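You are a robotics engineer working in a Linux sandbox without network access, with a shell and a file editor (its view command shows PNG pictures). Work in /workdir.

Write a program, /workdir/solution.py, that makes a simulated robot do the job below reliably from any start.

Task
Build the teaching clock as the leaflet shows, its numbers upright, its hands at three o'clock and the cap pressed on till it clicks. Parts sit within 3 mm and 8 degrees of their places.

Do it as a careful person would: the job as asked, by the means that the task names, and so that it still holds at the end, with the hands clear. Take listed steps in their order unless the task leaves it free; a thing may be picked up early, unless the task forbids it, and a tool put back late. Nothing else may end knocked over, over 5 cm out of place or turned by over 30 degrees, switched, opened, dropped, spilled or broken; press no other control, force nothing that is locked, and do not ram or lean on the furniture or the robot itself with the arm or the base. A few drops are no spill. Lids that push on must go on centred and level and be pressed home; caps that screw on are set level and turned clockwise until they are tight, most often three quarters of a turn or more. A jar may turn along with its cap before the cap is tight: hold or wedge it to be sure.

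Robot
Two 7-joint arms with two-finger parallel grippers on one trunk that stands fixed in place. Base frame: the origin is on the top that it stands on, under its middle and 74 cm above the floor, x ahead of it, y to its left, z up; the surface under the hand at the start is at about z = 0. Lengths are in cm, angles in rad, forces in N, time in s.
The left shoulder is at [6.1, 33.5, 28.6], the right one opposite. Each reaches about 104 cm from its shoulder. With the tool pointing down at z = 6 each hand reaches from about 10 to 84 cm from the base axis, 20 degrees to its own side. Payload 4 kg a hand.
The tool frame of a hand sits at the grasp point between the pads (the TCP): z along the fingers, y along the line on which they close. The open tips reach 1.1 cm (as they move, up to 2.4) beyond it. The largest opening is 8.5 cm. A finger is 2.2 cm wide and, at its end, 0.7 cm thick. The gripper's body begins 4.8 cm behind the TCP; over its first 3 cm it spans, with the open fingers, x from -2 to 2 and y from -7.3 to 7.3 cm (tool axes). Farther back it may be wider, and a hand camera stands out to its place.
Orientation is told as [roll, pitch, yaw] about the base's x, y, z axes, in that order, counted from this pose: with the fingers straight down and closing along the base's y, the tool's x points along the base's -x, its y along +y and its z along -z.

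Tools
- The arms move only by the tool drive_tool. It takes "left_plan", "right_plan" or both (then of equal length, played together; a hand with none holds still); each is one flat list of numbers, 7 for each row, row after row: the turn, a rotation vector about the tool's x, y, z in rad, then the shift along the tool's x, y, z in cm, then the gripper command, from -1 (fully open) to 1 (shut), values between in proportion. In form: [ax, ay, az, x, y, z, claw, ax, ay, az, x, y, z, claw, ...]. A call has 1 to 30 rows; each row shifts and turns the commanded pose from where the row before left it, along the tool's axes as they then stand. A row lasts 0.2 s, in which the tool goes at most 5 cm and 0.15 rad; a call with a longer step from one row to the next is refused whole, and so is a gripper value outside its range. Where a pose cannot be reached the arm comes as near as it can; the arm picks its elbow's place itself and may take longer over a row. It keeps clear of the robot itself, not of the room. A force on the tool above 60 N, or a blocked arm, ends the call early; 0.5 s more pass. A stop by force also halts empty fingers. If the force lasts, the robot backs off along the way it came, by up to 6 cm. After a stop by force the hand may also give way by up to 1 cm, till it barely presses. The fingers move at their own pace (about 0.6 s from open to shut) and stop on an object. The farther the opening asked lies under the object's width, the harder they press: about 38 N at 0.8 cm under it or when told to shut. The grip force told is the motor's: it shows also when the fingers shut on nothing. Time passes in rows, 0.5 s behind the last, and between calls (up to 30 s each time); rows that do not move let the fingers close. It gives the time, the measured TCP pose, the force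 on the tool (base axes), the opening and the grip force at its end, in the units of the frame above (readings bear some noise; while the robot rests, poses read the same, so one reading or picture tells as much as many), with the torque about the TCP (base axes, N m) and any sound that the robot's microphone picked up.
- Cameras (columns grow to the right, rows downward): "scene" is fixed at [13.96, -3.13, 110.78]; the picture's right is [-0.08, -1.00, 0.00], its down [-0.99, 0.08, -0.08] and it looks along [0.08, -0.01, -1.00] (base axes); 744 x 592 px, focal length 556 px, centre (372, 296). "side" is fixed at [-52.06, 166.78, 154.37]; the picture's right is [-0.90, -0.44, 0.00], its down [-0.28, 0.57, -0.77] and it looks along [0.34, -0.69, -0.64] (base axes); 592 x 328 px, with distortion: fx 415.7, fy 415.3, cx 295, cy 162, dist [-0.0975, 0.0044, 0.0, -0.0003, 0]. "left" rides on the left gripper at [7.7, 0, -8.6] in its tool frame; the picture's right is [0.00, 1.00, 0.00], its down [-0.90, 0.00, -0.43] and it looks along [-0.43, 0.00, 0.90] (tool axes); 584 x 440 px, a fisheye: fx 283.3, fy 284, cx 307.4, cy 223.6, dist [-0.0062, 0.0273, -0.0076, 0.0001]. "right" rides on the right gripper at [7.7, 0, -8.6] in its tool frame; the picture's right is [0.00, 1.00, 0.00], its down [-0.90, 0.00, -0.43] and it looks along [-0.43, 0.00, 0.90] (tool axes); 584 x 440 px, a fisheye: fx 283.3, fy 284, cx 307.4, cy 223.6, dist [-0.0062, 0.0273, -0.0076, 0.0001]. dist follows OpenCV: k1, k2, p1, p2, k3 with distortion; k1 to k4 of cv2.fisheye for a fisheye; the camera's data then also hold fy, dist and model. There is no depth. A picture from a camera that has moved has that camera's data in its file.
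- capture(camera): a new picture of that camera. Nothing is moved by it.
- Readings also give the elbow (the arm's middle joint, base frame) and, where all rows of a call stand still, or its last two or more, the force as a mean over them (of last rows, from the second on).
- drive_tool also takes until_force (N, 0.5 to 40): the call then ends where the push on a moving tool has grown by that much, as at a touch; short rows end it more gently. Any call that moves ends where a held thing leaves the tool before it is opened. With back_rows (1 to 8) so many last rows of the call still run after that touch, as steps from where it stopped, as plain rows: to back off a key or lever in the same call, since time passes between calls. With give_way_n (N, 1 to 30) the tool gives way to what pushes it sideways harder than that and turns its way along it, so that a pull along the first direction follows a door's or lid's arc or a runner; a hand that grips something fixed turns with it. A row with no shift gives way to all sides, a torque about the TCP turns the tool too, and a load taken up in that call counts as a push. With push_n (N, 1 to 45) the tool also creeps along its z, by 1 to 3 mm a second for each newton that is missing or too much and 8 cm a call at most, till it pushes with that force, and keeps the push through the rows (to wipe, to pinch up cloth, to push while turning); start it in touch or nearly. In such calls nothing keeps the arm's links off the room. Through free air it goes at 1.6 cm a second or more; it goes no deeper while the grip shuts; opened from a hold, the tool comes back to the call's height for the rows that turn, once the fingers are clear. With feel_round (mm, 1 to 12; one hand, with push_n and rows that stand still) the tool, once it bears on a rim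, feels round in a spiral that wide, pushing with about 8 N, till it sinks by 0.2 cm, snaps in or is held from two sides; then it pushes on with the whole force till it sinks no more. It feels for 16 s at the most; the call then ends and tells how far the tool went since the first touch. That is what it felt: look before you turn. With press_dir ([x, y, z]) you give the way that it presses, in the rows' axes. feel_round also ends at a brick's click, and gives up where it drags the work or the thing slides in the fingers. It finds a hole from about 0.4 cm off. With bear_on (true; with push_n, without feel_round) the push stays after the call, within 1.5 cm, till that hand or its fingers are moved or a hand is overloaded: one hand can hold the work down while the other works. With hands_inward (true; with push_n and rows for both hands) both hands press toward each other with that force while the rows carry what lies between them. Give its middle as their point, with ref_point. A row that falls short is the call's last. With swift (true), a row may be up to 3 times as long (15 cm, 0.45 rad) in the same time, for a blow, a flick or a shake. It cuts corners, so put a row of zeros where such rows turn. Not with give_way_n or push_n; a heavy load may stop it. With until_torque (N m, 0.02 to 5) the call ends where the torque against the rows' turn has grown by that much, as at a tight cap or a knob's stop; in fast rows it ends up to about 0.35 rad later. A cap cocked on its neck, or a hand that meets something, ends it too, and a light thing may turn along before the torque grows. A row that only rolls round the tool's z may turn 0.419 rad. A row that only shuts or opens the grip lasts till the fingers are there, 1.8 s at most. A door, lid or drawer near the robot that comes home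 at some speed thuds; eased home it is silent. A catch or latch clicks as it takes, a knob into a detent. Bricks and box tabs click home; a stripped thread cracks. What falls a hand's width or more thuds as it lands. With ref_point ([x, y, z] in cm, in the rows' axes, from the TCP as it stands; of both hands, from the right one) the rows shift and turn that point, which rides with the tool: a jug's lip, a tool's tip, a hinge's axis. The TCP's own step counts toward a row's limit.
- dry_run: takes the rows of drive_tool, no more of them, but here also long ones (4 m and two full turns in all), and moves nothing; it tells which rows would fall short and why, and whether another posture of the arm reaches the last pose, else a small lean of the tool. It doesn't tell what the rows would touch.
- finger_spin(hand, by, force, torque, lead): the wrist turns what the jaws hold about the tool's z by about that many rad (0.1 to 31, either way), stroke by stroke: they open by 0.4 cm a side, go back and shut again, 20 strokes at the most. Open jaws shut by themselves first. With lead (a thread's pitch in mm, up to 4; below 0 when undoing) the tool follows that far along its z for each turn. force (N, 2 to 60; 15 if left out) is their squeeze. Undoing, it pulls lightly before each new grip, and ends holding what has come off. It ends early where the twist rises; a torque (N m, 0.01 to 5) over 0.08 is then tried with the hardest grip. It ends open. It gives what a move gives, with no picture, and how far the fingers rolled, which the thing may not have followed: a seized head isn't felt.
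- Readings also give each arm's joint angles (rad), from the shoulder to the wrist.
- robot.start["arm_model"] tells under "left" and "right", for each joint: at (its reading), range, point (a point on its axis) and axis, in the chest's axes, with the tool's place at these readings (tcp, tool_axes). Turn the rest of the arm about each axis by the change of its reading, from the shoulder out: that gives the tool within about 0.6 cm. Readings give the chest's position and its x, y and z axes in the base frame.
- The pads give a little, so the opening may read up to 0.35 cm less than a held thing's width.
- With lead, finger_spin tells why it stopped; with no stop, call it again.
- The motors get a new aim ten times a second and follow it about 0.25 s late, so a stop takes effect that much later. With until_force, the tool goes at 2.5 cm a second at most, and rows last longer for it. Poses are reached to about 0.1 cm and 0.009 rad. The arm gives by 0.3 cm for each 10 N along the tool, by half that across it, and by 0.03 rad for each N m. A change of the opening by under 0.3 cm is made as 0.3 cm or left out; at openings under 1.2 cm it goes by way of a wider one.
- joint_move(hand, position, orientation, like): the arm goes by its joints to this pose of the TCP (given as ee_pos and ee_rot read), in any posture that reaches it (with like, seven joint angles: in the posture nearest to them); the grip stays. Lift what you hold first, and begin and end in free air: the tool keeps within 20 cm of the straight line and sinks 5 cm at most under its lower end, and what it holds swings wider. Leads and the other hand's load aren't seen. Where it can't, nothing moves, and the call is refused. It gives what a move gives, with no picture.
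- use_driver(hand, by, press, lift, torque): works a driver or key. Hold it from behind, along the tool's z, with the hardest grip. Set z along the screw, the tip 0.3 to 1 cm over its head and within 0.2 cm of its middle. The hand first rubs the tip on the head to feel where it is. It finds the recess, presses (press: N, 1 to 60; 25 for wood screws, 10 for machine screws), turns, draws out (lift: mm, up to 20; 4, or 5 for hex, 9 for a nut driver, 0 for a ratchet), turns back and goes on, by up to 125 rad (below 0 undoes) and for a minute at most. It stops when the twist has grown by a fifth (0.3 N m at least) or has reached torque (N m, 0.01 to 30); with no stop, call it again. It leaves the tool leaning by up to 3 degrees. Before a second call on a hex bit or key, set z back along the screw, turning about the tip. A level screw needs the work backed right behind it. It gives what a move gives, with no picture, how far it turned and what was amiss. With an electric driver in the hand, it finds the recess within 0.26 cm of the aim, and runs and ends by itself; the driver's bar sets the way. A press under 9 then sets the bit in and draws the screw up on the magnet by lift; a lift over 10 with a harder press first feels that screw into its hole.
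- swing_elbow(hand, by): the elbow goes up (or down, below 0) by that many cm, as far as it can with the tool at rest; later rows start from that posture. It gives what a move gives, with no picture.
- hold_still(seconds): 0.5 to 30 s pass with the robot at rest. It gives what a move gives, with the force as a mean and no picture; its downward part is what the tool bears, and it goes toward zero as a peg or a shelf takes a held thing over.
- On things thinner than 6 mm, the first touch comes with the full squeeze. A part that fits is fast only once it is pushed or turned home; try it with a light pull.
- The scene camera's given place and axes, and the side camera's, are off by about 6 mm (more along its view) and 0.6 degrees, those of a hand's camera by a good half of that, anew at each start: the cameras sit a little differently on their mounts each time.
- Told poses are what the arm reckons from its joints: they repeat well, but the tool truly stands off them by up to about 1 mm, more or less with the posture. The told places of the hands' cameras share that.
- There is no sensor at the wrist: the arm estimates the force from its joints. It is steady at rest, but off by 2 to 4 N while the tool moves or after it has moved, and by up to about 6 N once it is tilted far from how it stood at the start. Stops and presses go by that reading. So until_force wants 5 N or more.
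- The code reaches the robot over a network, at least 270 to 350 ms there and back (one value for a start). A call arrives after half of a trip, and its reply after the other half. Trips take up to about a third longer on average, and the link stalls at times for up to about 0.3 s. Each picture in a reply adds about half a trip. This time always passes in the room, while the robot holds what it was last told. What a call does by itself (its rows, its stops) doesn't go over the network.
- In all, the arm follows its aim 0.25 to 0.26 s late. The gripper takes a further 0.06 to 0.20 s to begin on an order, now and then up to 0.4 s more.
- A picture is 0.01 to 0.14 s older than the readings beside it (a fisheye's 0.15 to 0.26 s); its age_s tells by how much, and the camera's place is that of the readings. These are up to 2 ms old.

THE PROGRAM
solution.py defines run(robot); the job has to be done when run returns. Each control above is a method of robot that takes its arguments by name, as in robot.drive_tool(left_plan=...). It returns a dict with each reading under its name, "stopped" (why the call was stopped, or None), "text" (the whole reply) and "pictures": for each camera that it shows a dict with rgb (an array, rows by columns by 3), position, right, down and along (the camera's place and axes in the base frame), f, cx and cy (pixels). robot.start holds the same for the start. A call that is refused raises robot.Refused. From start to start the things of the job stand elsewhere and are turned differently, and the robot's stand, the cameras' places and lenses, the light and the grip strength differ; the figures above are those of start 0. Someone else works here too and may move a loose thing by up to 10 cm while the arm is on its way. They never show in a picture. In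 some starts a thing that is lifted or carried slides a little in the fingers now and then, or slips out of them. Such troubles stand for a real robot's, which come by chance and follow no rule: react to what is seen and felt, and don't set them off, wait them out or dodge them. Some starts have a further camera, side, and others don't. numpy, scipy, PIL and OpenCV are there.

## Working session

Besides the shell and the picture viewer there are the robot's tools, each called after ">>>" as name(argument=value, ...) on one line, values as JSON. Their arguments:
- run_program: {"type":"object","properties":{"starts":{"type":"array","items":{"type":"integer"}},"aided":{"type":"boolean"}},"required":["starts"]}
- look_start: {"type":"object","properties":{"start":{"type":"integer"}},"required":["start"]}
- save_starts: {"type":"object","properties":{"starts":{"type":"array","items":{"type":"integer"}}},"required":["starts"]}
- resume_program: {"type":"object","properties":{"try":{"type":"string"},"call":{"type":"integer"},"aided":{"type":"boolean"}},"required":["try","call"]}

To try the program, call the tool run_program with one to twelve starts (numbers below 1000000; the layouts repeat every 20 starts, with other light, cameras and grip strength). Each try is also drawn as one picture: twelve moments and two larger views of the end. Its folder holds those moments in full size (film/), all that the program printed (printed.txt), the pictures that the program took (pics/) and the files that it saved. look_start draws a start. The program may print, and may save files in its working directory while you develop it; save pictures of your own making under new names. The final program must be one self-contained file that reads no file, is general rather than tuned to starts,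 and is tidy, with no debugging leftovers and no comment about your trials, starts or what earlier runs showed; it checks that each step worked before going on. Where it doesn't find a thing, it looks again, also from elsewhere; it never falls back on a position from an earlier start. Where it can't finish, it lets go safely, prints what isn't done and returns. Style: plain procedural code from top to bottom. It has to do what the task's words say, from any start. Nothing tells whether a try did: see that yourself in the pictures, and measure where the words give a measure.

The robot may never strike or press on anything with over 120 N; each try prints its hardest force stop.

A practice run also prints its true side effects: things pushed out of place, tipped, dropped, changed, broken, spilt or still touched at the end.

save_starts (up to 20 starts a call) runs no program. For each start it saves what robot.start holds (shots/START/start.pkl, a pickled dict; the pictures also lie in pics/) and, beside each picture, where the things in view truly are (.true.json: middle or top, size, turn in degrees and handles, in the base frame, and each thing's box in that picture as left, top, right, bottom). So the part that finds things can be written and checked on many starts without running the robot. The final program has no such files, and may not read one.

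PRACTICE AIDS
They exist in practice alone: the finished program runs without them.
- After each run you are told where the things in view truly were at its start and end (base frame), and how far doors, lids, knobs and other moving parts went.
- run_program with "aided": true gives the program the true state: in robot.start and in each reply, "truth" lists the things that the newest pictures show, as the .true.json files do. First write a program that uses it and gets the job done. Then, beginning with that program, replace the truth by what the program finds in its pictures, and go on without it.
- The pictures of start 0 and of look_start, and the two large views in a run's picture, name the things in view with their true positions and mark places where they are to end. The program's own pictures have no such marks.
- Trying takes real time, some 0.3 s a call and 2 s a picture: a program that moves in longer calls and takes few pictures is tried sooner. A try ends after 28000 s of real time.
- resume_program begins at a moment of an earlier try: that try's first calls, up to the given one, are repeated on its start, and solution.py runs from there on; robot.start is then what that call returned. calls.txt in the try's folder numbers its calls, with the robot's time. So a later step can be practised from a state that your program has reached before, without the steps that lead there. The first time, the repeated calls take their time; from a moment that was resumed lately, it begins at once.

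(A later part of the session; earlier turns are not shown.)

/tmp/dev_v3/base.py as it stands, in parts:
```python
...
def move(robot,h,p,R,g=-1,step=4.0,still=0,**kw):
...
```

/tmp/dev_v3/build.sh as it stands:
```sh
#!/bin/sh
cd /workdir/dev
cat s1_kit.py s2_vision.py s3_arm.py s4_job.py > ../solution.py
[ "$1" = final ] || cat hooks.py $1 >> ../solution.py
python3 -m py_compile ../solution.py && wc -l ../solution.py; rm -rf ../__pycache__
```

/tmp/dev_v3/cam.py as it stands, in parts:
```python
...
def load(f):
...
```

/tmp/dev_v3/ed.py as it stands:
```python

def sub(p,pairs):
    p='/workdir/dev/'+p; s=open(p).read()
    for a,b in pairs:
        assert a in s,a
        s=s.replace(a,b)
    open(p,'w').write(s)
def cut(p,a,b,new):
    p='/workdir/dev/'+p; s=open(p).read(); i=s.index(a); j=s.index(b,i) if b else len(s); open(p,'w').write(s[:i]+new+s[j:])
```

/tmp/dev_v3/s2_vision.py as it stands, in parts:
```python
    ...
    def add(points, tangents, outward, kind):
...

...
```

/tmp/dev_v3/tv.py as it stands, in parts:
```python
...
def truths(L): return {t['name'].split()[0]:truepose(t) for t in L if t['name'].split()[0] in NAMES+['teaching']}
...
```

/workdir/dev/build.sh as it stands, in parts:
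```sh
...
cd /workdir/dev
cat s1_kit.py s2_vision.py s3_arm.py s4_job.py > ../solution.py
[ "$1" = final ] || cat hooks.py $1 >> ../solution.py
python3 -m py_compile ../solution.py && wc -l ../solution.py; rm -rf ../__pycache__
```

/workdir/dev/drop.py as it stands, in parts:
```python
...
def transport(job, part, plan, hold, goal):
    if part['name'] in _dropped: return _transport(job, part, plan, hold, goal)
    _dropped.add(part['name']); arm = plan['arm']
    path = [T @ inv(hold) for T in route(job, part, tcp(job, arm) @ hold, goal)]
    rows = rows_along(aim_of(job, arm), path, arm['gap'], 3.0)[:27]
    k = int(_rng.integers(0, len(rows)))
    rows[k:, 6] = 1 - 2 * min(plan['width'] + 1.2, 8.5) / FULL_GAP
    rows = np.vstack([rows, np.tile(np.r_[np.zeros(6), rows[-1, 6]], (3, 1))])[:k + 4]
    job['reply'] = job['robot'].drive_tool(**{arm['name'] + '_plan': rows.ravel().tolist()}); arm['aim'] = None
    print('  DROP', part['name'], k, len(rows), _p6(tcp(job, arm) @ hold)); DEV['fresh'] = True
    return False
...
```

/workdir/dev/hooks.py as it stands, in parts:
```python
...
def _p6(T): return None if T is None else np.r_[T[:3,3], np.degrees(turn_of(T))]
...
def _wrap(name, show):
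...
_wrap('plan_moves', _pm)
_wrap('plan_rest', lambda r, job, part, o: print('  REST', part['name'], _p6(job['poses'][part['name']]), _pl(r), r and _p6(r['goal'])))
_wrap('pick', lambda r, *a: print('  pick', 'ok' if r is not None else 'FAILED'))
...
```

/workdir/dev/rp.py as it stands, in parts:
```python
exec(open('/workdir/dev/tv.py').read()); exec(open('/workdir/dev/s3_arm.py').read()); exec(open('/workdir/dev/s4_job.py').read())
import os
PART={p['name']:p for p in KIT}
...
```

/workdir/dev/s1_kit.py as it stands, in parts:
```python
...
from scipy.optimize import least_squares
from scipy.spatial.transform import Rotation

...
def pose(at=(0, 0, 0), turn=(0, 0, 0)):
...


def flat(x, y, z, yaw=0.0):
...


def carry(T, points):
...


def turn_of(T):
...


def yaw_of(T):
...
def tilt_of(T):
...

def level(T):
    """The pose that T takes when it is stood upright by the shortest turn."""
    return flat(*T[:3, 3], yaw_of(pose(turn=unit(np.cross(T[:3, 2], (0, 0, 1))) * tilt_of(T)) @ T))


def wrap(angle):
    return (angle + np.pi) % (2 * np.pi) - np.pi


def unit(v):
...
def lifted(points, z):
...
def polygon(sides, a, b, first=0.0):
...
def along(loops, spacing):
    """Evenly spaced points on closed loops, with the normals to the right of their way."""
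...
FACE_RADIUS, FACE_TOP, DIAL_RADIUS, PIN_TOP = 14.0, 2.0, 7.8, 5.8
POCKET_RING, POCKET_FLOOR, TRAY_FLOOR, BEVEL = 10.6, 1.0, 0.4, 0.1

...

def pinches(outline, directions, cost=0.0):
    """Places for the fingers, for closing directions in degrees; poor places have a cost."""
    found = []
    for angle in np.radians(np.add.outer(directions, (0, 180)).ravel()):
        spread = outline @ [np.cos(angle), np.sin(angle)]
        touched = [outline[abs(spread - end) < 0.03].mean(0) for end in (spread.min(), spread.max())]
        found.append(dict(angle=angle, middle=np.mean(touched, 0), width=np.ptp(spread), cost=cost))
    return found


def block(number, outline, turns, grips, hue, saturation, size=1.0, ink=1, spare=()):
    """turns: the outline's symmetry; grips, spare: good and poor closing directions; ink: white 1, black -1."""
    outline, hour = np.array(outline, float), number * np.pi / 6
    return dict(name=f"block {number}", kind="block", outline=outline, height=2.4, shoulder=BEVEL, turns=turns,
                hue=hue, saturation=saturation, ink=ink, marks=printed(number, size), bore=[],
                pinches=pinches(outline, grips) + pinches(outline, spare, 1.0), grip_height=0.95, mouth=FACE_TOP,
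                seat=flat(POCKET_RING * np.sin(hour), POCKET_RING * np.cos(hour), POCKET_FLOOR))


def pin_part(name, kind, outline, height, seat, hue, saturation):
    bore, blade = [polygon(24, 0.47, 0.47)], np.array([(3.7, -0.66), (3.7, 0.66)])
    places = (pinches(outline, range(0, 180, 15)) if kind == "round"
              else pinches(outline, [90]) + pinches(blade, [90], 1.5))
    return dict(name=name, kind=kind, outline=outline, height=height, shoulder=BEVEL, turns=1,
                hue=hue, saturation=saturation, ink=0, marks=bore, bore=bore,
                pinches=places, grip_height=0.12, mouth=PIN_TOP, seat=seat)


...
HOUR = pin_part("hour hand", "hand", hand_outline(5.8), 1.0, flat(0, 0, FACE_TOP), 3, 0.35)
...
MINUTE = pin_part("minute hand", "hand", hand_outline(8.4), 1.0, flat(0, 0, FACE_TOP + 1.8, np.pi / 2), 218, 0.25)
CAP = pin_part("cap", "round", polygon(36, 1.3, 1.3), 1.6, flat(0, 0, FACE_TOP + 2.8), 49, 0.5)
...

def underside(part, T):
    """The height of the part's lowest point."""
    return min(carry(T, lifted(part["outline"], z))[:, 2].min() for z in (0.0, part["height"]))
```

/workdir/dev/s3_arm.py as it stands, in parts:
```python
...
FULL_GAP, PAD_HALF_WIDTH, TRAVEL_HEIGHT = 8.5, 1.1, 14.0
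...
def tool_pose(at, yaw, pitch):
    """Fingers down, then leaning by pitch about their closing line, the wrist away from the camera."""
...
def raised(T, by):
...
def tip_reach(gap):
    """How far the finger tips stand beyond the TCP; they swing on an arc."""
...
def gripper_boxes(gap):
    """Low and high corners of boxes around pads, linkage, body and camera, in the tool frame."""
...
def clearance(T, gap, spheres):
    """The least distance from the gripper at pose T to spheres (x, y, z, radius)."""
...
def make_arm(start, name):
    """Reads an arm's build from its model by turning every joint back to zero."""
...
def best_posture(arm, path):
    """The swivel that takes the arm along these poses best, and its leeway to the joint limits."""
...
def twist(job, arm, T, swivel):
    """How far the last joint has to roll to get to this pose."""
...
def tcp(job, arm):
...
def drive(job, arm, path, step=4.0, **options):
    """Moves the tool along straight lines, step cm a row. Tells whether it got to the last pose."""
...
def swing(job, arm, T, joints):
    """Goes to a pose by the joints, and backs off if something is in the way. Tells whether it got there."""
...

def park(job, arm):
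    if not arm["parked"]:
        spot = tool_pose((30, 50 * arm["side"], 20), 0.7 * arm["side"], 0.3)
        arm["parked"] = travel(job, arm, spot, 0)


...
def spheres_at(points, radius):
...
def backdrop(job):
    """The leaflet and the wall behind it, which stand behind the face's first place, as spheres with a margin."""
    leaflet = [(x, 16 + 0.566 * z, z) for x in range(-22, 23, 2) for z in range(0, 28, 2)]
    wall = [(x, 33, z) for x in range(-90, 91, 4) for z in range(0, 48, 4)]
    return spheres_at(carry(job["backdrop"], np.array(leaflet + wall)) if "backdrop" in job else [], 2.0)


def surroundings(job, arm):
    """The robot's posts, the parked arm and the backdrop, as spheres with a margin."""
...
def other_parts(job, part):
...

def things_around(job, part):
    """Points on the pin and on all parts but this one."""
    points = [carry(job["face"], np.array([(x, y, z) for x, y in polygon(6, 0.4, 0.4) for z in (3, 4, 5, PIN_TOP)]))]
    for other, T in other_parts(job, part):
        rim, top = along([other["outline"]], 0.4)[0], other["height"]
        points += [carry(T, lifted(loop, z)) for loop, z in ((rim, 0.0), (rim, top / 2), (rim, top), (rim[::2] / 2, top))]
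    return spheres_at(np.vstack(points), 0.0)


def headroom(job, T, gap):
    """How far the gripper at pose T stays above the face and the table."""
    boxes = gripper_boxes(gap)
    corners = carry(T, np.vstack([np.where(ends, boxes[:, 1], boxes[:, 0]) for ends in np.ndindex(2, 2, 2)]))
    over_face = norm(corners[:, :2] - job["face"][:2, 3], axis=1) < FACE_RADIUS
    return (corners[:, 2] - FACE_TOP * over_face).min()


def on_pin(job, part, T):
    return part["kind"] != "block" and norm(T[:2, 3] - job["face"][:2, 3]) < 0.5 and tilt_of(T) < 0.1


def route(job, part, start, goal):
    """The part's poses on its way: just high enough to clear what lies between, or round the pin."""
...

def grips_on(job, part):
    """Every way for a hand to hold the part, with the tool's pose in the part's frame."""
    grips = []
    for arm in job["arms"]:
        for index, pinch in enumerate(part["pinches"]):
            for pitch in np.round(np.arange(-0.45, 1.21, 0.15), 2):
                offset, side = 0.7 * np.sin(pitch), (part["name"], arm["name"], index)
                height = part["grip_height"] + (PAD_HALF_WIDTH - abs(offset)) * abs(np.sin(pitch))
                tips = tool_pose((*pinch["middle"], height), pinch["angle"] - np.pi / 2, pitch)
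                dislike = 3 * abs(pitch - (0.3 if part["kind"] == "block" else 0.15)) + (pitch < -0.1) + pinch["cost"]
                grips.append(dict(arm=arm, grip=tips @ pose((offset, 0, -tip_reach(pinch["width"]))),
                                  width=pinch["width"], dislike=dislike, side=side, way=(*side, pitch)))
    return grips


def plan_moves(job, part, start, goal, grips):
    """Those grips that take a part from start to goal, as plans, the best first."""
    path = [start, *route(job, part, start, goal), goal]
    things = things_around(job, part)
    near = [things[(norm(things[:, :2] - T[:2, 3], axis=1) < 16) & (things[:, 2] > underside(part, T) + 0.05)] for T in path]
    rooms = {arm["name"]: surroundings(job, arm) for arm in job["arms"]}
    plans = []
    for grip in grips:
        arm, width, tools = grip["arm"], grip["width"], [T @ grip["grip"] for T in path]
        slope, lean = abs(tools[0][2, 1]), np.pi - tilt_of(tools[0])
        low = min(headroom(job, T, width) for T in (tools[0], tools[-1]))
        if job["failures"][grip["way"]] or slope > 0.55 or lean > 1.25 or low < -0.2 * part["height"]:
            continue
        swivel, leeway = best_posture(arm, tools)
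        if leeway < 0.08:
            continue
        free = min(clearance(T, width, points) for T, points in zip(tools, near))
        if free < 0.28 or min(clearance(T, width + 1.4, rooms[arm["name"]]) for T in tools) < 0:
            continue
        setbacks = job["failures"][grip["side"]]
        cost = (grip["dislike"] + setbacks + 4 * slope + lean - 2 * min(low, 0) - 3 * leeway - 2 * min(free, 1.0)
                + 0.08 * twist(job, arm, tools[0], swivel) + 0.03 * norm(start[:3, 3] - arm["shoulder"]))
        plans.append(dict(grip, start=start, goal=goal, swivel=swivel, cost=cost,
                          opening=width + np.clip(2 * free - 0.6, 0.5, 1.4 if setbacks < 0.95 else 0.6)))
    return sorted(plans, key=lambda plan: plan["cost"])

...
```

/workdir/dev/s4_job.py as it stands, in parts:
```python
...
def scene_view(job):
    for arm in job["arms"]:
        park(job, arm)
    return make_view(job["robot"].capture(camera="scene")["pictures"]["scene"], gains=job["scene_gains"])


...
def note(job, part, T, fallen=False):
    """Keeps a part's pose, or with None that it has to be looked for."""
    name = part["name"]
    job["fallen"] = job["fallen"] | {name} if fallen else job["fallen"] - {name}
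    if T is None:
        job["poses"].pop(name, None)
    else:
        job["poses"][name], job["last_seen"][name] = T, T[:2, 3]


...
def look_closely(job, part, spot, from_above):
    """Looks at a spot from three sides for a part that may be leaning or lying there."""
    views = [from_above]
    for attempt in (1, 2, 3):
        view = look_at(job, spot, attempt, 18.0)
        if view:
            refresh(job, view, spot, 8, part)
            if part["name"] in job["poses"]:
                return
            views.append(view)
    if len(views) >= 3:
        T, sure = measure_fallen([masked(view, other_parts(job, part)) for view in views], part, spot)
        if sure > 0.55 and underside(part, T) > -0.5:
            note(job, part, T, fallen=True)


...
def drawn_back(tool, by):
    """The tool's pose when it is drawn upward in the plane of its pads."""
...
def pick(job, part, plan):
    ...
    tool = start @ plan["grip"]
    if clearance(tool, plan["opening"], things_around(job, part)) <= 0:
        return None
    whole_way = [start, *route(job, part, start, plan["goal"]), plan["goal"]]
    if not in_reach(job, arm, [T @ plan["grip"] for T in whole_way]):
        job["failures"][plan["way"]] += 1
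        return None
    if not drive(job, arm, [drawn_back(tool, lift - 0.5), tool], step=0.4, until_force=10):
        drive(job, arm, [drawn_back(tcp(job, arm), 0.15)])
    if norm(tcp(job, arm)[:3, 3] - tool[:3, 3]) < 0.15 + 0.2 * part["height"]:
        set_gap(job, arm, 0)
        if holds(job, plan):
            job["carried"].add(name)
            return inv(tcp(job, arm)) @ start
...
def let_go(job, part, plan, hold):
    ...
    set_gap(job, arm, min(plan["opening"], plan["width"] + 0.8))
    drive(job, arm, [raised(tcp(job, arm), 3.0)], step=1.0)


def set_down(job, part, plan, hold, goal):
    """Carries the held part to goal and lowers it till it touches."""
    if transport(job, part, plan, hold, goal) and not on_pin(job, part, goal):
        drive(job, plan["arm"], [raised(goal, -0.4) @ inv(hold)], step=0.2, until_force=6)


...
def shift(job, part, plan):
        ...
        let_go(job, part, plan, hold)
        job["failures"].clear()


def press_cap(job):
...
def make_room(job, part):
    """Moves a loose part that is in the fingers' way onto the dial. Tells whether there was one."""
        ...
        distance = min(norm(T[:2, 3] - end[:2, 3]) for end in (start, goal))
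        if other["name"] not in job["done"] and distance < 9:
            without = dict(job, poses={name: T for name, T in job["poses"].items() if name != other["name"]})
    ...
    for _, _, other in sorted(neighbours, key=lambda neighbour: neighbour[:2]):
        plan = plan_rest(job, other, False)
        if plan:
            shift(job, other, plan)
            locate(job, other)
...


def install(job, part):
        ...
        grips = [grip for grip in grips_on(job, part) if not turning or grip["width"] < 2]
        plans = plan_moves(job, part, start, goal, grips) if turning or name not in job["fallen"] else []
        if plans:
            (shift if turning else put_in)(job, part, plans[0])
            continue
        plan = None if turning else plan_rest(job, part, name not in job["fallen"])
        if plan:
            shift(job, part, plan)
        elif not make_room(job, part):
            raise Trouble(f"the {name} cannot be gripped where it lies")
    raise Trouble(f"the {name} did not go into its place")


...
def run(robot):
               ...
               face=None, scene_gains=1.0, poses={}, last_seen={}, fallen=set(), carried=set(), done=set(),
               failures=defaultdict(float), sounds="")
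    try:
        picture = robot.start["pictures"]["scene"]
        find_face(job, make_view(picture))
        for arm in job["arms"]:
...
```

View /tmp/a.png

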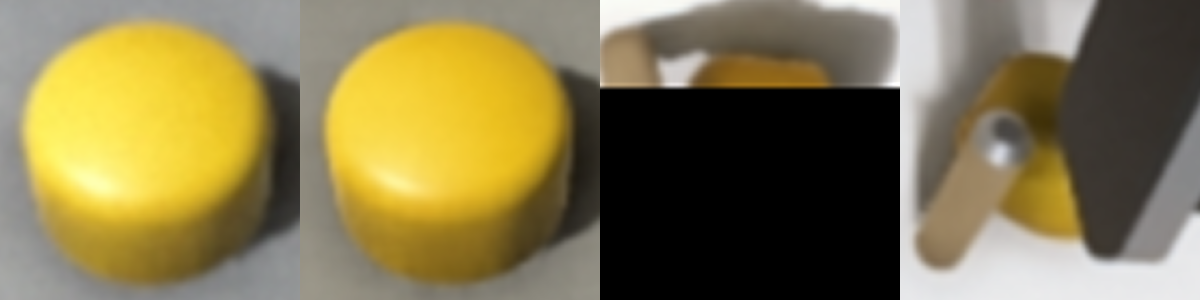

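```bash
cd /workdir; cp -r dev /tmp/dev_v4; cat > /tmp/e1.py <<'EOF'
exec(open('/workdir/dev/ed.py').read())
cut('s1_kit.py','def level(','def wrap(','''def raising(direction):
    """The shortest turn that makes a direction point up."""
    return pose(turn=unit(np.cross(direction, (0, 0, 1))) * np.arccos(np.clip(direction[2], -1, 1)))


def heading(T):
    """The yaw that T has once it is stood upright."""
    return yaw_of(raising(T[:3, 2]) @ T)


''')
cut('s1_kit.py','def pinches(','def block(','''def pinches(outline, height, directions, cost=0.0):
    """Places for the fingers, for closing directions in degrees: the patch between the pads, its width, a cost."""
    found = []
    for angle in np.radians(np.add.outer(directions, (0, 180)).ravel()):
        closing, across = np.array([np.cos(angle), np.sin(angle)]), np.array([-np.sin(angle), np.cos(angle)])
        spread = outline @ closing
        touched = [outline[abs(spread - end) < 0.03] for end in (spread.min(), spread.max())]
        middle, half = np.mean([side.mean(0) for side in touched], 0), min(np.ptp(side @ across) for side in touched) / 2
        patch = np.array([(*(middle + way * half * across), z) for way in (-1, 1) for z in (0, height)])
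        found.append(dict(closing=np.r_[closing, 0], patch=patch, width=np.ptp(spread), cost=cost))
    return found


''')
sub('s1_kit.py',[
('pinches=pinches(outline, grips) + pinches(outline, spare, 1.0), grip_height=0.95, mouth=FACE_TOP,\n                seat=','pinches=pinches(outline, 2.4, grips) + pinches(outline, 2.4, spare, 1.0), grip_height=0.95,\n                mouth=FACE_TOP, seat='),
('''    bore, blade = [polygon(24, 0.47, 0.47)], np.array([(3.7, -0.66), (3.7, 0.66)])
    places = (pinches(outline, range(0, 180, 15)) if kind == "round"
              else pinches(outline, [90]) + pinches(blade, [90], 1.5))
''','''    bore, places = [polygon(24, 0.47, 0.47)], pinches(outline, height, range(0, 180, 15) if kind == "round" else [90])
    for x, half, cost in ((3.7, 0.66, 1.5), (6.0, 0.62, 2.0), (-3.0, 0.86, 2.5)):  # a hand's blade and tail
        if kind == "hand" and x < outline[:, 0].max() - 2:
            places += pinches(np.array([(x, -half), (x, half)]), height, [90], cost)
'''),
('''def underside(part, T):
    """The height of the part's lowest point."""
    return min(carry(T, lifted(part["outline"], z))[:, 2].min() for z in (0.0, part["height"]))''',
'''def hull(part, T):
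    """Points on the edges and the top of a part."""
    rim, top = along([part["outline"]], 0.4)[0], part["height"]
    rim = np.vstack([rim, part["outline"]])
    return carry(T, np.vstack([lifted(rim, 0.0), lifted(rim, top / 2), lifted(rim, top), lifted(rim[::2] / 2, top)]))


def underside(part, T):
    """The height of the part's lowest point."""
    return min(carry(T, lifted(part["outline"], z))[:, 2].min() for z in (0.0, part["height"]))'''),
])
cut('s3_arm.py','def things_around(','def headroom(','''def things_around(job, part):
    """Points on the pin and on all parts but this one."""
    pin = carry(job["face"], np.array([(x, y, z) for x, y in polygon(6, 0.4, 0.4) for z in (3, 4, 5, PIN_TOP)]))
    return spheres_at(np.vstack([pin] + [hull(other, T) for other, T in other_parts(job, part)]), 0.0)


''')
cut('s3_arm.py','def headroom(','def on_pin(','''def headroom(job, T, gap):
    """How far the gripper at pose T stays above the face and the table."""
    boxes = gripper_boxes(gap)
    corners = carry(T, np.vstack([np.where(ends, boxes[:, 1], boxes[:, 0]) for ends in np.ndindex(2, 2, 2)]))
    over_face = norm(corners[:, :2] - job["face"][:2, 3], axis=1) < FACE_RADIUS + 0.2
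    return (corners[:, 2] - FACE_TOP * over_face).min()


''')
cut('s3_arm.py','def grips_on(',None,'''def grips_on(job, part):
    """The ways to hold an upright part: the tool's pose in the part's frame, and by how much it may stop short."""
    grips = []
    for arm in job["arms"]:
        for index, pinch in enumerate(part["pinches"]):
            (x, y, _), middle = pinch["closing"], pinch["patch"].mean(0)[:2]
            for pitch in np.round(np.arange(-0.45, 1.21, 0.15), 2):
                offset, side = 0.7 * np.sin(pitch), (part["name"], arm["name"], index)
                height = part["grip_height"] + (PAD_HALF_WIDTH - abs(offset)) * abs(np.sin(pitch))
                tips = tool_pose((*middle, height), np.arctan2(-x, y), pitch)
                dislike = 3 * abs(pitch - (0.3 if part["kind"] == "block" else 0.15)) + (pitch < -0.1) + pinch["cost"]
                grips.append(dict(arm=arm, grip=tips @ pose((offset, 0, -tip_reach(pinch["width"]))), width=pinch["width"],
                                  spare=0.15 + 0.2 * part["height"], dislike=dislike, side=side, way=(*side, pitch)))
    return grips


def grips_on_fallen(job, part, T):
    """The ways to hold a part that lies any way up or in a tight place: by its sides or ends, deep or shallow."""
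    ends = [dict(closing=np.array([0, 0, way]), patch=lifted(part["outline"], part["height"] / 2),
                 width=part["height"], cost=0.3) for way in (1, -1)]
    by_a_tray, grips = norm(T[:2, 3] - job["face"][:2, 3]) > FACE_RADIUS, []
    for index, pinch in enumerate(part["pinches"] + ends):
        closing, patch = T[:3, :3] @ pinch["closing"], carry(T, pinch["patch"])
        down, centred = unit(closing * closing[2] - (0, 0, 1)), pose(patch.mean(0))
        centred[:3, :3] = np.column_stack([np.cross(closing, down), closing, down])
        for pitch in (-0.5, -0.25, 0, 0.25, 0.5, 0.8) if abs(closing[2]) < 0.55 else ():
            leaning = centred @ pose(turn=(0, pitch, 0))
            for depth in (0.6, 0.2, -0.2, -0.6):
                overlap = depth - carry(inv(leaning), patch)[:, 2].min()
                tips = leaning @ pose((0.5 * T[:3, 2] @ leaning[:3, 0], 0, depth))
                below_rim = by_a_tray and tips[2, 3] - PAD_HALF_WIDTH * abs(tips[2, 0]) < TRAY_RIM
                for arm in job["arms"] if overlap > 0.55 else ():
                    side = (part["name"], arm["name"], index)
                    grips.append(dict(arm=arm, grip=inv(T) @ tips @ pose((0, 0, -tip_reach(pinch["width"]))),
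                                      width=pinch["width"], spare=min(overlap - 0.35, 0.35), side=side,
                                      dislike=pinch["cost"] + 2 * max(1.1 - overlap, 0) + below_rim, way=(*side, pitch, depth)))
    return grips


def plan_moves(job, part, start, goal, grips):
    """Those grips that take a part from start to goal, as plans, the best first."""
    path = [start, *route(job, part, start, goal), goal]
    things = things_around(job, part)
    near = [things[(norm(things[:, :2] - T[:2, 3], axis=1) < 18) & (things[:, 2] > underside(part, T) + 0.05)] for T in path]
    rooms = {arm["name"]: surroundings(job, arm) for arm in job["arms"]}
    plans = []
    for grip in grips:
        arm, width, tools = grip["arm"], grip["width"], [T @ grip["grip"] for T in path]
        slope, lean = abs(tools[0][2, 1]), np.pi - tilt_of(tools[0])
        if job["failures"][grip["way"]] or slope > 0.55 or lean > 1.25:
            continue
        swivel, leeway = best_posture(arm, tools)
        if leeway < 0.08:
            continue
        low = min(headroom(job, T, width + 0.5) for T in tools)
        bumps = sum(clearance(tools[0], width + 1.0, spheres_at(bump, 0.4)) < 0 for bump in job["bumps"])
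        if low < 0.15 - grip["spare"] or bumps >= 2:
            continue
        free = min(clearance(T, width, points) for T, points in zip(tools, near))
        room = min(clearance(T, width + 1.0, rooms[arm["name"]]) for T in tools) if free > 0.28 else -2
        if room < -0.8:
            continue
        setbacks = job["failures"][grip["side"]] + 1.5 * bumps
        cost = (grip["dislike"] + setbacks + 4 * slope + lean - 2 * min(low, 0) - 4 * min(room - 0.3, 0) - 3 * leeway
                - 2 * min(free, 1.0) + 0.08 * twist(job, arm, tools[0], swivel) + 0.03 * norm(start[:3, 3] - arm["shoulder"]))
        tight = setbacks > 0.95 or room < 0 or headroom(job, tools[0], width + 1.4) < low - 0.5
        plans.append(dict(grip, start=start, goal=goal, swivel=swivel, cost=cost,
                          opening=width + np.clip(2 * free - 0.6, 0.5, 0.6 if tight else 1.4)))
    return sorted(plans, key=lambda plan: plan["cost"])


def seat_for(job, part, start):
    """The part's pose in the clock; a round part keeps the turn that it has."""
    seat = job["face"] @ part["seat"]
    return flat(*seat[:3, 3], heading(start)) if part["kind"] == "round" else seat


def rest_poses(job, part, start, tipped):
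    """Free places on the dial for a part that is tipped like this, first those that suit its next move."""
    seats = [hull(hand, job["face"] @ hand["seat"]) for hand in (HOUR, MINUTE) if hand["seat"][2, 3] < part["seat"][2, 3]]
    taken = cKDTree(np.vstack([things_around(job, part)[:, :3], *seats])[:, :2])
    spots = carry(job["face"], lifted(polygon(8, 5, 5), FACE_TOP))
    if tilt_of(tipped) < 0.8:
        liked = yaw_of(seat_for(job, part, start)) - heading(tipped)
    else:  # its top toward the robot
        liked = np.pi - np.arctan2(tipped[1, 2], tipped[0, 2])
    for turn in np.radians([0, 45, -45, 90, -90, 135, -135, 180]):
        turned = flat(0, 0, 0, liked + turn) @ tipped
        points = hull(part, turned)
        foot = np.r_[(points.min(0) + points.max(0))[:2] / 2, points[:, 2].min()]
        for spot in sorted(spots, key=lambda spot: norm(spot - start[:3, 3])):
            T, covered = pose(spot - foot) @ turned, (points + spot - foot)[:, :2]
            if (norm(covered - job["face"][:2, 3], axis=1).max() < DIAL_RADIUS + 0.6 and taken.query(covered)[0].min() > 0.8
                    and norm(T[:3, 3] - start[:3, 3]) + 5 * norm(turn_of(inv(start) @ T)) > 3):
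                yield T


def ways_to_tip(job, start, grip):
    """How a grip can put a part down, with costs: upright or tilted so that it falls upright, on its side, or as it is."""
    tilts = [(0, 0), (0.3, 0.5), (0.55, 1.0)] + [(np.pi / 2, 0.5), (1.9, 1.0)] * bool(tilt_of(start) > 2.1)
    toward_hand = unit((0.05 * grip[:3, 0] - grip[:3, 2]) * [1, 1, 0])
    ways = [(raising(toward_hand * np.sin(tilt) + (0, 0, np.cos(tilt))), cost) for tilt, cost in tilts]
    on_dial = norm(start[:2, 3] - job["face"][:2, 3]) < DIAL_RADIUS
    return ways[:1] if tilt_of(start) < 0.1 else ways + [(pose(-start[:3, 3]) @ start, 6 if on_dial else 3)]


def plan_rest(job, part):
    """A plan that puts the part down on the dial, more upright than it is if that can be done; or None."""
    start, options, plans = job["poses"][part["name"]], [], []
    grips = grips_on_fallen(job, part, start) + (grips_on(job, part) if tilt_of(start) < 0.8 else [])
    for grip in plan_moves(job, part, start, start, grips):
        for tipped, cost in ways_to_tip(job, start, grip["grip"]):
            tool = pose((*job["face"][:2, 3], FACE_TOP - underside(part, tipped))) @ tipped @ grip["grip"]
            lean, gap = np.pi - tilt_of(tool), max(0.15 - headroom(job, tool, grip["width"] + 0.8), 0)
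            if lean < 1.2 and gap < 0.6:
                options.append((grip["cost"], cost + lean + 2 * gap, gap, grip, tipped))
    options.sort(key=lambda option: option[0] + option[1])
    for _, cost, gap, grip, tipped in options[:8] + options[8::len(options) // 40 + 1]:
        for rest in rest_poses(job, part, start, tipped):
            if best_posture(grip["arm"], [start @ grip["grip"], rest @ grip["grip"]])[1] > 0.08:
                found = plan_moves(job, part, start, raised(rest, gap), [grip])
                if found:
                    plans.append(dict(found[0], cost=found[0]["cost"] + cost))
                    break
        if len(plans) == 5:
            break
    return min(plans, key=lambda plan: plan["cost"], default=None)
''')
sub('s1_kit.py',[('POCKET_RING, POCKET_FLOOR, TRAY_FLOOR, BEVEL = 10.6, 1.0, 0.4, 0.1','POCKET_RING, POCKET_FLOOR, TRAY_FLOOR, TRAY_RIM, BEVEL = 10.6, 1.0, 0.4, 1.7, 0.1'),
 ('from scipy.spatial.transform import','from scipy.spatial import cKDTree\nfrom scipy.spatial.transform import')])
sub('s3_arm.py',[('for x in range(-22, 23, 2) for z in range(0, 28, 2)]','for x in np.arange(-22, 22.1, 1.1) for z in np.r_[0:8, 8:28:2]]'),
 ('''def park(job, arm):''','''def draw_in(job, arm):
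    """Brings a hand straight back from where it starts, which is too near the leaflet for a swing."""
    x, _, z = tcp(job, arm)[:3, 3]
    drive(job, arm, [pose((min(30 - x, 0), 0, max(33 - z, 0))) @ tcp(job, arm)])


def park(job, arm):''')])
sub('s4_job.py',[
('''            note(job, part, T, fallen=True)''','''            either_way_up = part["kind"] != "block" and part is not CAP
            note(job, part, T @ pose((0, 0, part["height"]), (np.pi, 0, 0)) if either_way_up and T[2, 2] < 0 else T, True)'''),
('''        if T is None:
            floors =''','''        if T is None and not (part is CAP and "cap" in job["carried"]):  # one view does not tell which way up it fell
            floors ='''),
('''        drive(job, arm, [drawn_back(tcp(job, arm), 0.15)])
    if norm(tcp(job, arm)[:3, 3] - tool[:3, 3]) < 0.15 + 0.2 * part["height"]:
''','''        drive(job, arm, [drawn_back(tcp(job, arm), 0.1)])
    if norm(tcp(job, arm)[:3, 3] - tool[:3, 3]) > plan["spare"]:
        half, tip = plan["opening"] / 2 + 0.4, tip_reach(plan["opening"])
        job["bumps"] += list(carry(tcp(job, arm), np.array([(0, -half, tip), (0, half, tip)])))
    else:
'''),
('''    drive(job, arm, [raised(tcp(job, arm), 3.0)], step=1.0)


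def set_down''','''    drive(job, arm, [drawn_back(tcp(job, arm), 3.0)], step=1.0)


def set_down'''),
('raised(goal, -0.4) @ inv(hold)','raised(goal, -0.5) @ inv(hold)'),
('''        job["failures"].clear()
''','''        job["failures"].clear()
        job["bumps"].clear()
'''),
('''        if other["name"] not in job["done"] and distance < 9:''','''        if other["name"] not in job["done"] and distance < 9 and other["name"] not in job["set_aside"]:'''),
('''        plan = plan_rest(job, other, False)
        if plan:
''','''        plan = plan_rest(job, other)
        if plan:
            job["set_aside"].add(other["name"])
'''),
('''    name = part["name"]
    for _ in range(16):
''','''    name = part["name"]
    job["bumps"], job["set_aside"] = [], set()
    for _ in range(24):
'''),
('''        plans = plan_moves(job, part, start, goal, grips) if turning or name not in job["fallen"] else []
''','''        direct = name not in job["fallen"] or part["kind"] != "block" and tilt_of(start) < 0.6
        plans = plan_moves(job, part, start, goal, grips) if direct else []
'''),
('plan_rest(job, part, name not in job["fallen"])','plan_rest(job, part)'),
('''        elif not make_room(job, part):
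''','''        elif job["bumps"]:
            del job["bumps"][:2]
        elif not make_room(job, part):
'''),
('failures=defaultdict(float), sounds="")','failures=defaultdict(float), bumps=[], set_aside=set(), sounds="")'),
('''        picture = robot.start["pictures"]["scene"]
''','''        for arm in job["arms"]:
            draw_in(job, arm)
        picture = robot.start["pictures"]["scene"]
'''),
])
sub('hooks.py',[("_wrap('plan_rest', lambda r, job, part, o:","_wrap('plan_rest', lambda r, job, part:"),("r and _p6(r['goal'])))","r and (r['way'][4:], _p6(r['goal'])[:3], round(np.degrees(tilt_of(r['goal']))))))")])
EOF
python3 /tmp/e1.py; grep -n "level(" dev/s*.py; dev/build.sh; cat > /tmp/t15.py <<'EOF'
exec(open('/workdir/dev/rp.py').read())
cases=pickle.load(open('/tmp/cases.pk','rb'))
def mk(c):
    st=pickle.load(open(f"/workdir/shots/{c['s']}/start.pkl",'rb')); tr=truths(json.load(open(f"/workdir/shots/{c['s']}/pics/000_scene.true.json"))['things'])
    return dict(reply=st,arms=[make_arm(st,h) for h in('left','right')],face=c['face'],backdrop=tr['teaching'],poses=dict(c['poses']),failures=defaultdict(float),done=set(),bumps=[])
def settle(p,T):
    t=tilt_of(T)
    if t<.75: T=flat(*T[:3,3],heading(T))
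    elif t>2.4: T=flat(*T[:3,3],yaw_of(T))@pose(turn=(np.pi,0,0))
    else:
        o=p['outline']; n=unit(np.roll(o,-1,0)-o)[:,::-1]*[1,-1]; k=np.argmin(n@T[2,:2]); d=T[:3,:3]@np.r_[-n[k],0]
        R=raising(d)@T; R[:3,3]=T[:3,3]; T=R
    return raised(T,FACE_TOP-underside(p,T))
def play(job,p,T):
    out=[]
    for _ in range(4):
        job['poses'][p['name']]=T; t0=time.time()
        if p['kind']!='block' and tilt_of(T)<.6 or tilt_of(T)<.01:
            if plan_moves(job,p,T,seat_for(job,p,T),grips_on(job,p)): out.append('SEAT'); break
        pl=plan_rest(job,p)
        if not pl: out.append('NONE(%.0fs)'%(time.time()-t0)); break
        out.append('%s%s p%.2f ->%.0f (%.0fs)'%(pl['side'][1][0],'E' if pl['side'][2]>=len(p['pinches']) else 's',pl['way'][3],np.degrees(tilt_of(pl['goal'])),time.time()-t0)); T=settle(p,pl['goal'])
    return ' | '.join(out)
if __name__=='__main__':
  for c in [c for c in cases if c['t'] and c['sure']>.55][int(sys.argv[1])::2]:
    p=PART[c['name']]; T=c['T']
    if p['kind']!='block' and T[2,2]<0: T=T@pose((0,0,p['height']),(np.pi,0,0))
    print(c['s'],c['name'][-8:],round(np.degrees(tilt_of(T))),play(mk(c),p,T),flush=True)
EOF
(python3 /tmp/t15.py 0 > /tmp/o0 2>&1 &  python3 /tmp/t15.py 1 > /tmp/o1 2>&1; wait); cat /tmp/o0 /tmp/o1
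```

```text
1670 ../solution.py
1 block 1 91 lE p-0.25 ->32 (2s) | SEAT
1 block 3 91 rE p-0.25 ->32 (1s) | SEAT
1 block 5 89 lE p0.25 ->32 (1s) | SEAT
1 block 12 29 ls p0.30 ->0 (3s) | SEAT
1 our hand 28 SEAT
1 cer ring 9 SEAT
6 block 6 88 rE p-0.25 ->32 (1s) | SEAT
6 block 2 90 rs p-0.25 ->32 (0s) | SEAT
6 block 3 90 rE p0.00 ->32 (1s) | SEAT
6 block 9 89 ls p0.80 ->17 (1s) | SEAT
11 block 3 31 ls p0.00 ->0 (1s) | SEAT
11 block 6 82 lE p0.00 ->32 (2s) | SEAT
11 block 10 91 ls p-0.25 ->91 (1s) | rE p-0.25 ->32 (1s) | SEAT
11 block 12 89 lE p0.25 ->32 (2s) | SEAT
15 block 2 87 lE p0.00 ->32 (1s) | SEAT
15 block 6 177 rs p0.50 ->109 (1s) | rE p0.00 ->32 (1s) | SEAT
15 block 8 91 rs p0.80 ->17 (1s) | SEAT
18 block 2 2 ls p0.30 ->0 (1s) | SEAT
18 block 8 178 ls p-0.25 ->109 (2s) | ls p-0.50 ->0 (1s) | SEAT
1 block 2 86 lE p0.25 ->32 (2s) | SEAT
1 block 4 89 lE p0.50 ->32 (1s) | SEAT
1 block 9 91 lE p-0.25 ->32 (1s) | SEAT
1 block 10 90 rE p0.80 ->32 (1s) | SEAT
1 cer ring 8 SEAT
6 block 1 178 rs p0.80 ->90 (1s) | ls p-0.50 ->0 (1s) | SEAT
6 block 11 89 rE p0.25 ->32 (1s) | SEAT
6 block 2 88 rs p-0.25 ->32 (1s) | SEAT
6 block 4 90 rE p0.00 ->90 (1s) | ls p-0.50 ->0 (1s) | SEAT
6 block 12 179 ls p-0.50 ->90 (2s) | ls p-0.50 ->17 (2s) | SEAT
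11 block 5 90 rE p-0.25 ->32 (1s) | SEAT
11 block 9 90 lE p-0.50 ->32 (2s) | SEAT
11 block 11 179 rs p0.50 ->109 (1s) | lE p0.00 ->32 (1s) | SEAT
11 cer ring 31 SEAT
15 block 5 89 lE p0.50 ->32 (1s) | SEAT
15 block 7 174 ls p0.50 ->109 (1s) | ls p0.00 ->32 (1s) | SEAT
15 block 9 90 ls p0.80 ->17 (1s) | SEAT
18 block 6 90 rE p0.00 ->32 (2s) | SEAT
18 block 11 90 lE p0.00 ->32 (2s) | SEAT
```

```bash
cd /workdir; cat > /tmp/e1.py <<'EOF'
exec(open('/workdir/dev/ed.py').read())
sub('s3_arm.py',[('''            if lean < 1.2 and gap < 0.6:
                options.append((grip["cost"], cost + lean + 2 * gap, gap, grip, tipped))
''','''            finger_below = abs(tool[2, 1])
            if lean < 1.2 and gap < 0.6 - 0.4 * finger_below:
                options.append((grip["cost"], cost + lean + 2 * gap + 1.5 * finger_below, gap, grip, tipped))
''')])
sub('drop.py',[("    if part['name'] in _dropped: return","    if part['name'] in _dropped or traceback.extract_stack()[-2].name != 'put_in': return")])
EOF
python3 /tmp/e1.py; dev/build.sh drop.py; (python3 /tmp/t15.py 0 > /tmp/o0 2>&1 &  python3 /tmp/t15.py 1 > /tmp/o1 2>&1; wait); cat /tmp/o0 /tmp/o1 | grep -c SEAT; cat /tmp/o0 /tmp/o1 | grep -v "SEAT"; cat /tmp/o0 /tmp/o1 | grep -c "E p.*->32";  cat /tmp/o0 /tmp/o1 | grep "block 3"
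```

```text
1699 ../solution.py
38
14
1 block 3 91 rE p0.00 ->91 (1s) | lE p-0.25 ->32 (1s) | SEAT
6 block 3 90 rE p0.00 ->90 (1s) | lE p-0.25 ->32 (1s) | SEAT
11 block 3 31 ls p0.00 ->0 (1s) | SEAT
```

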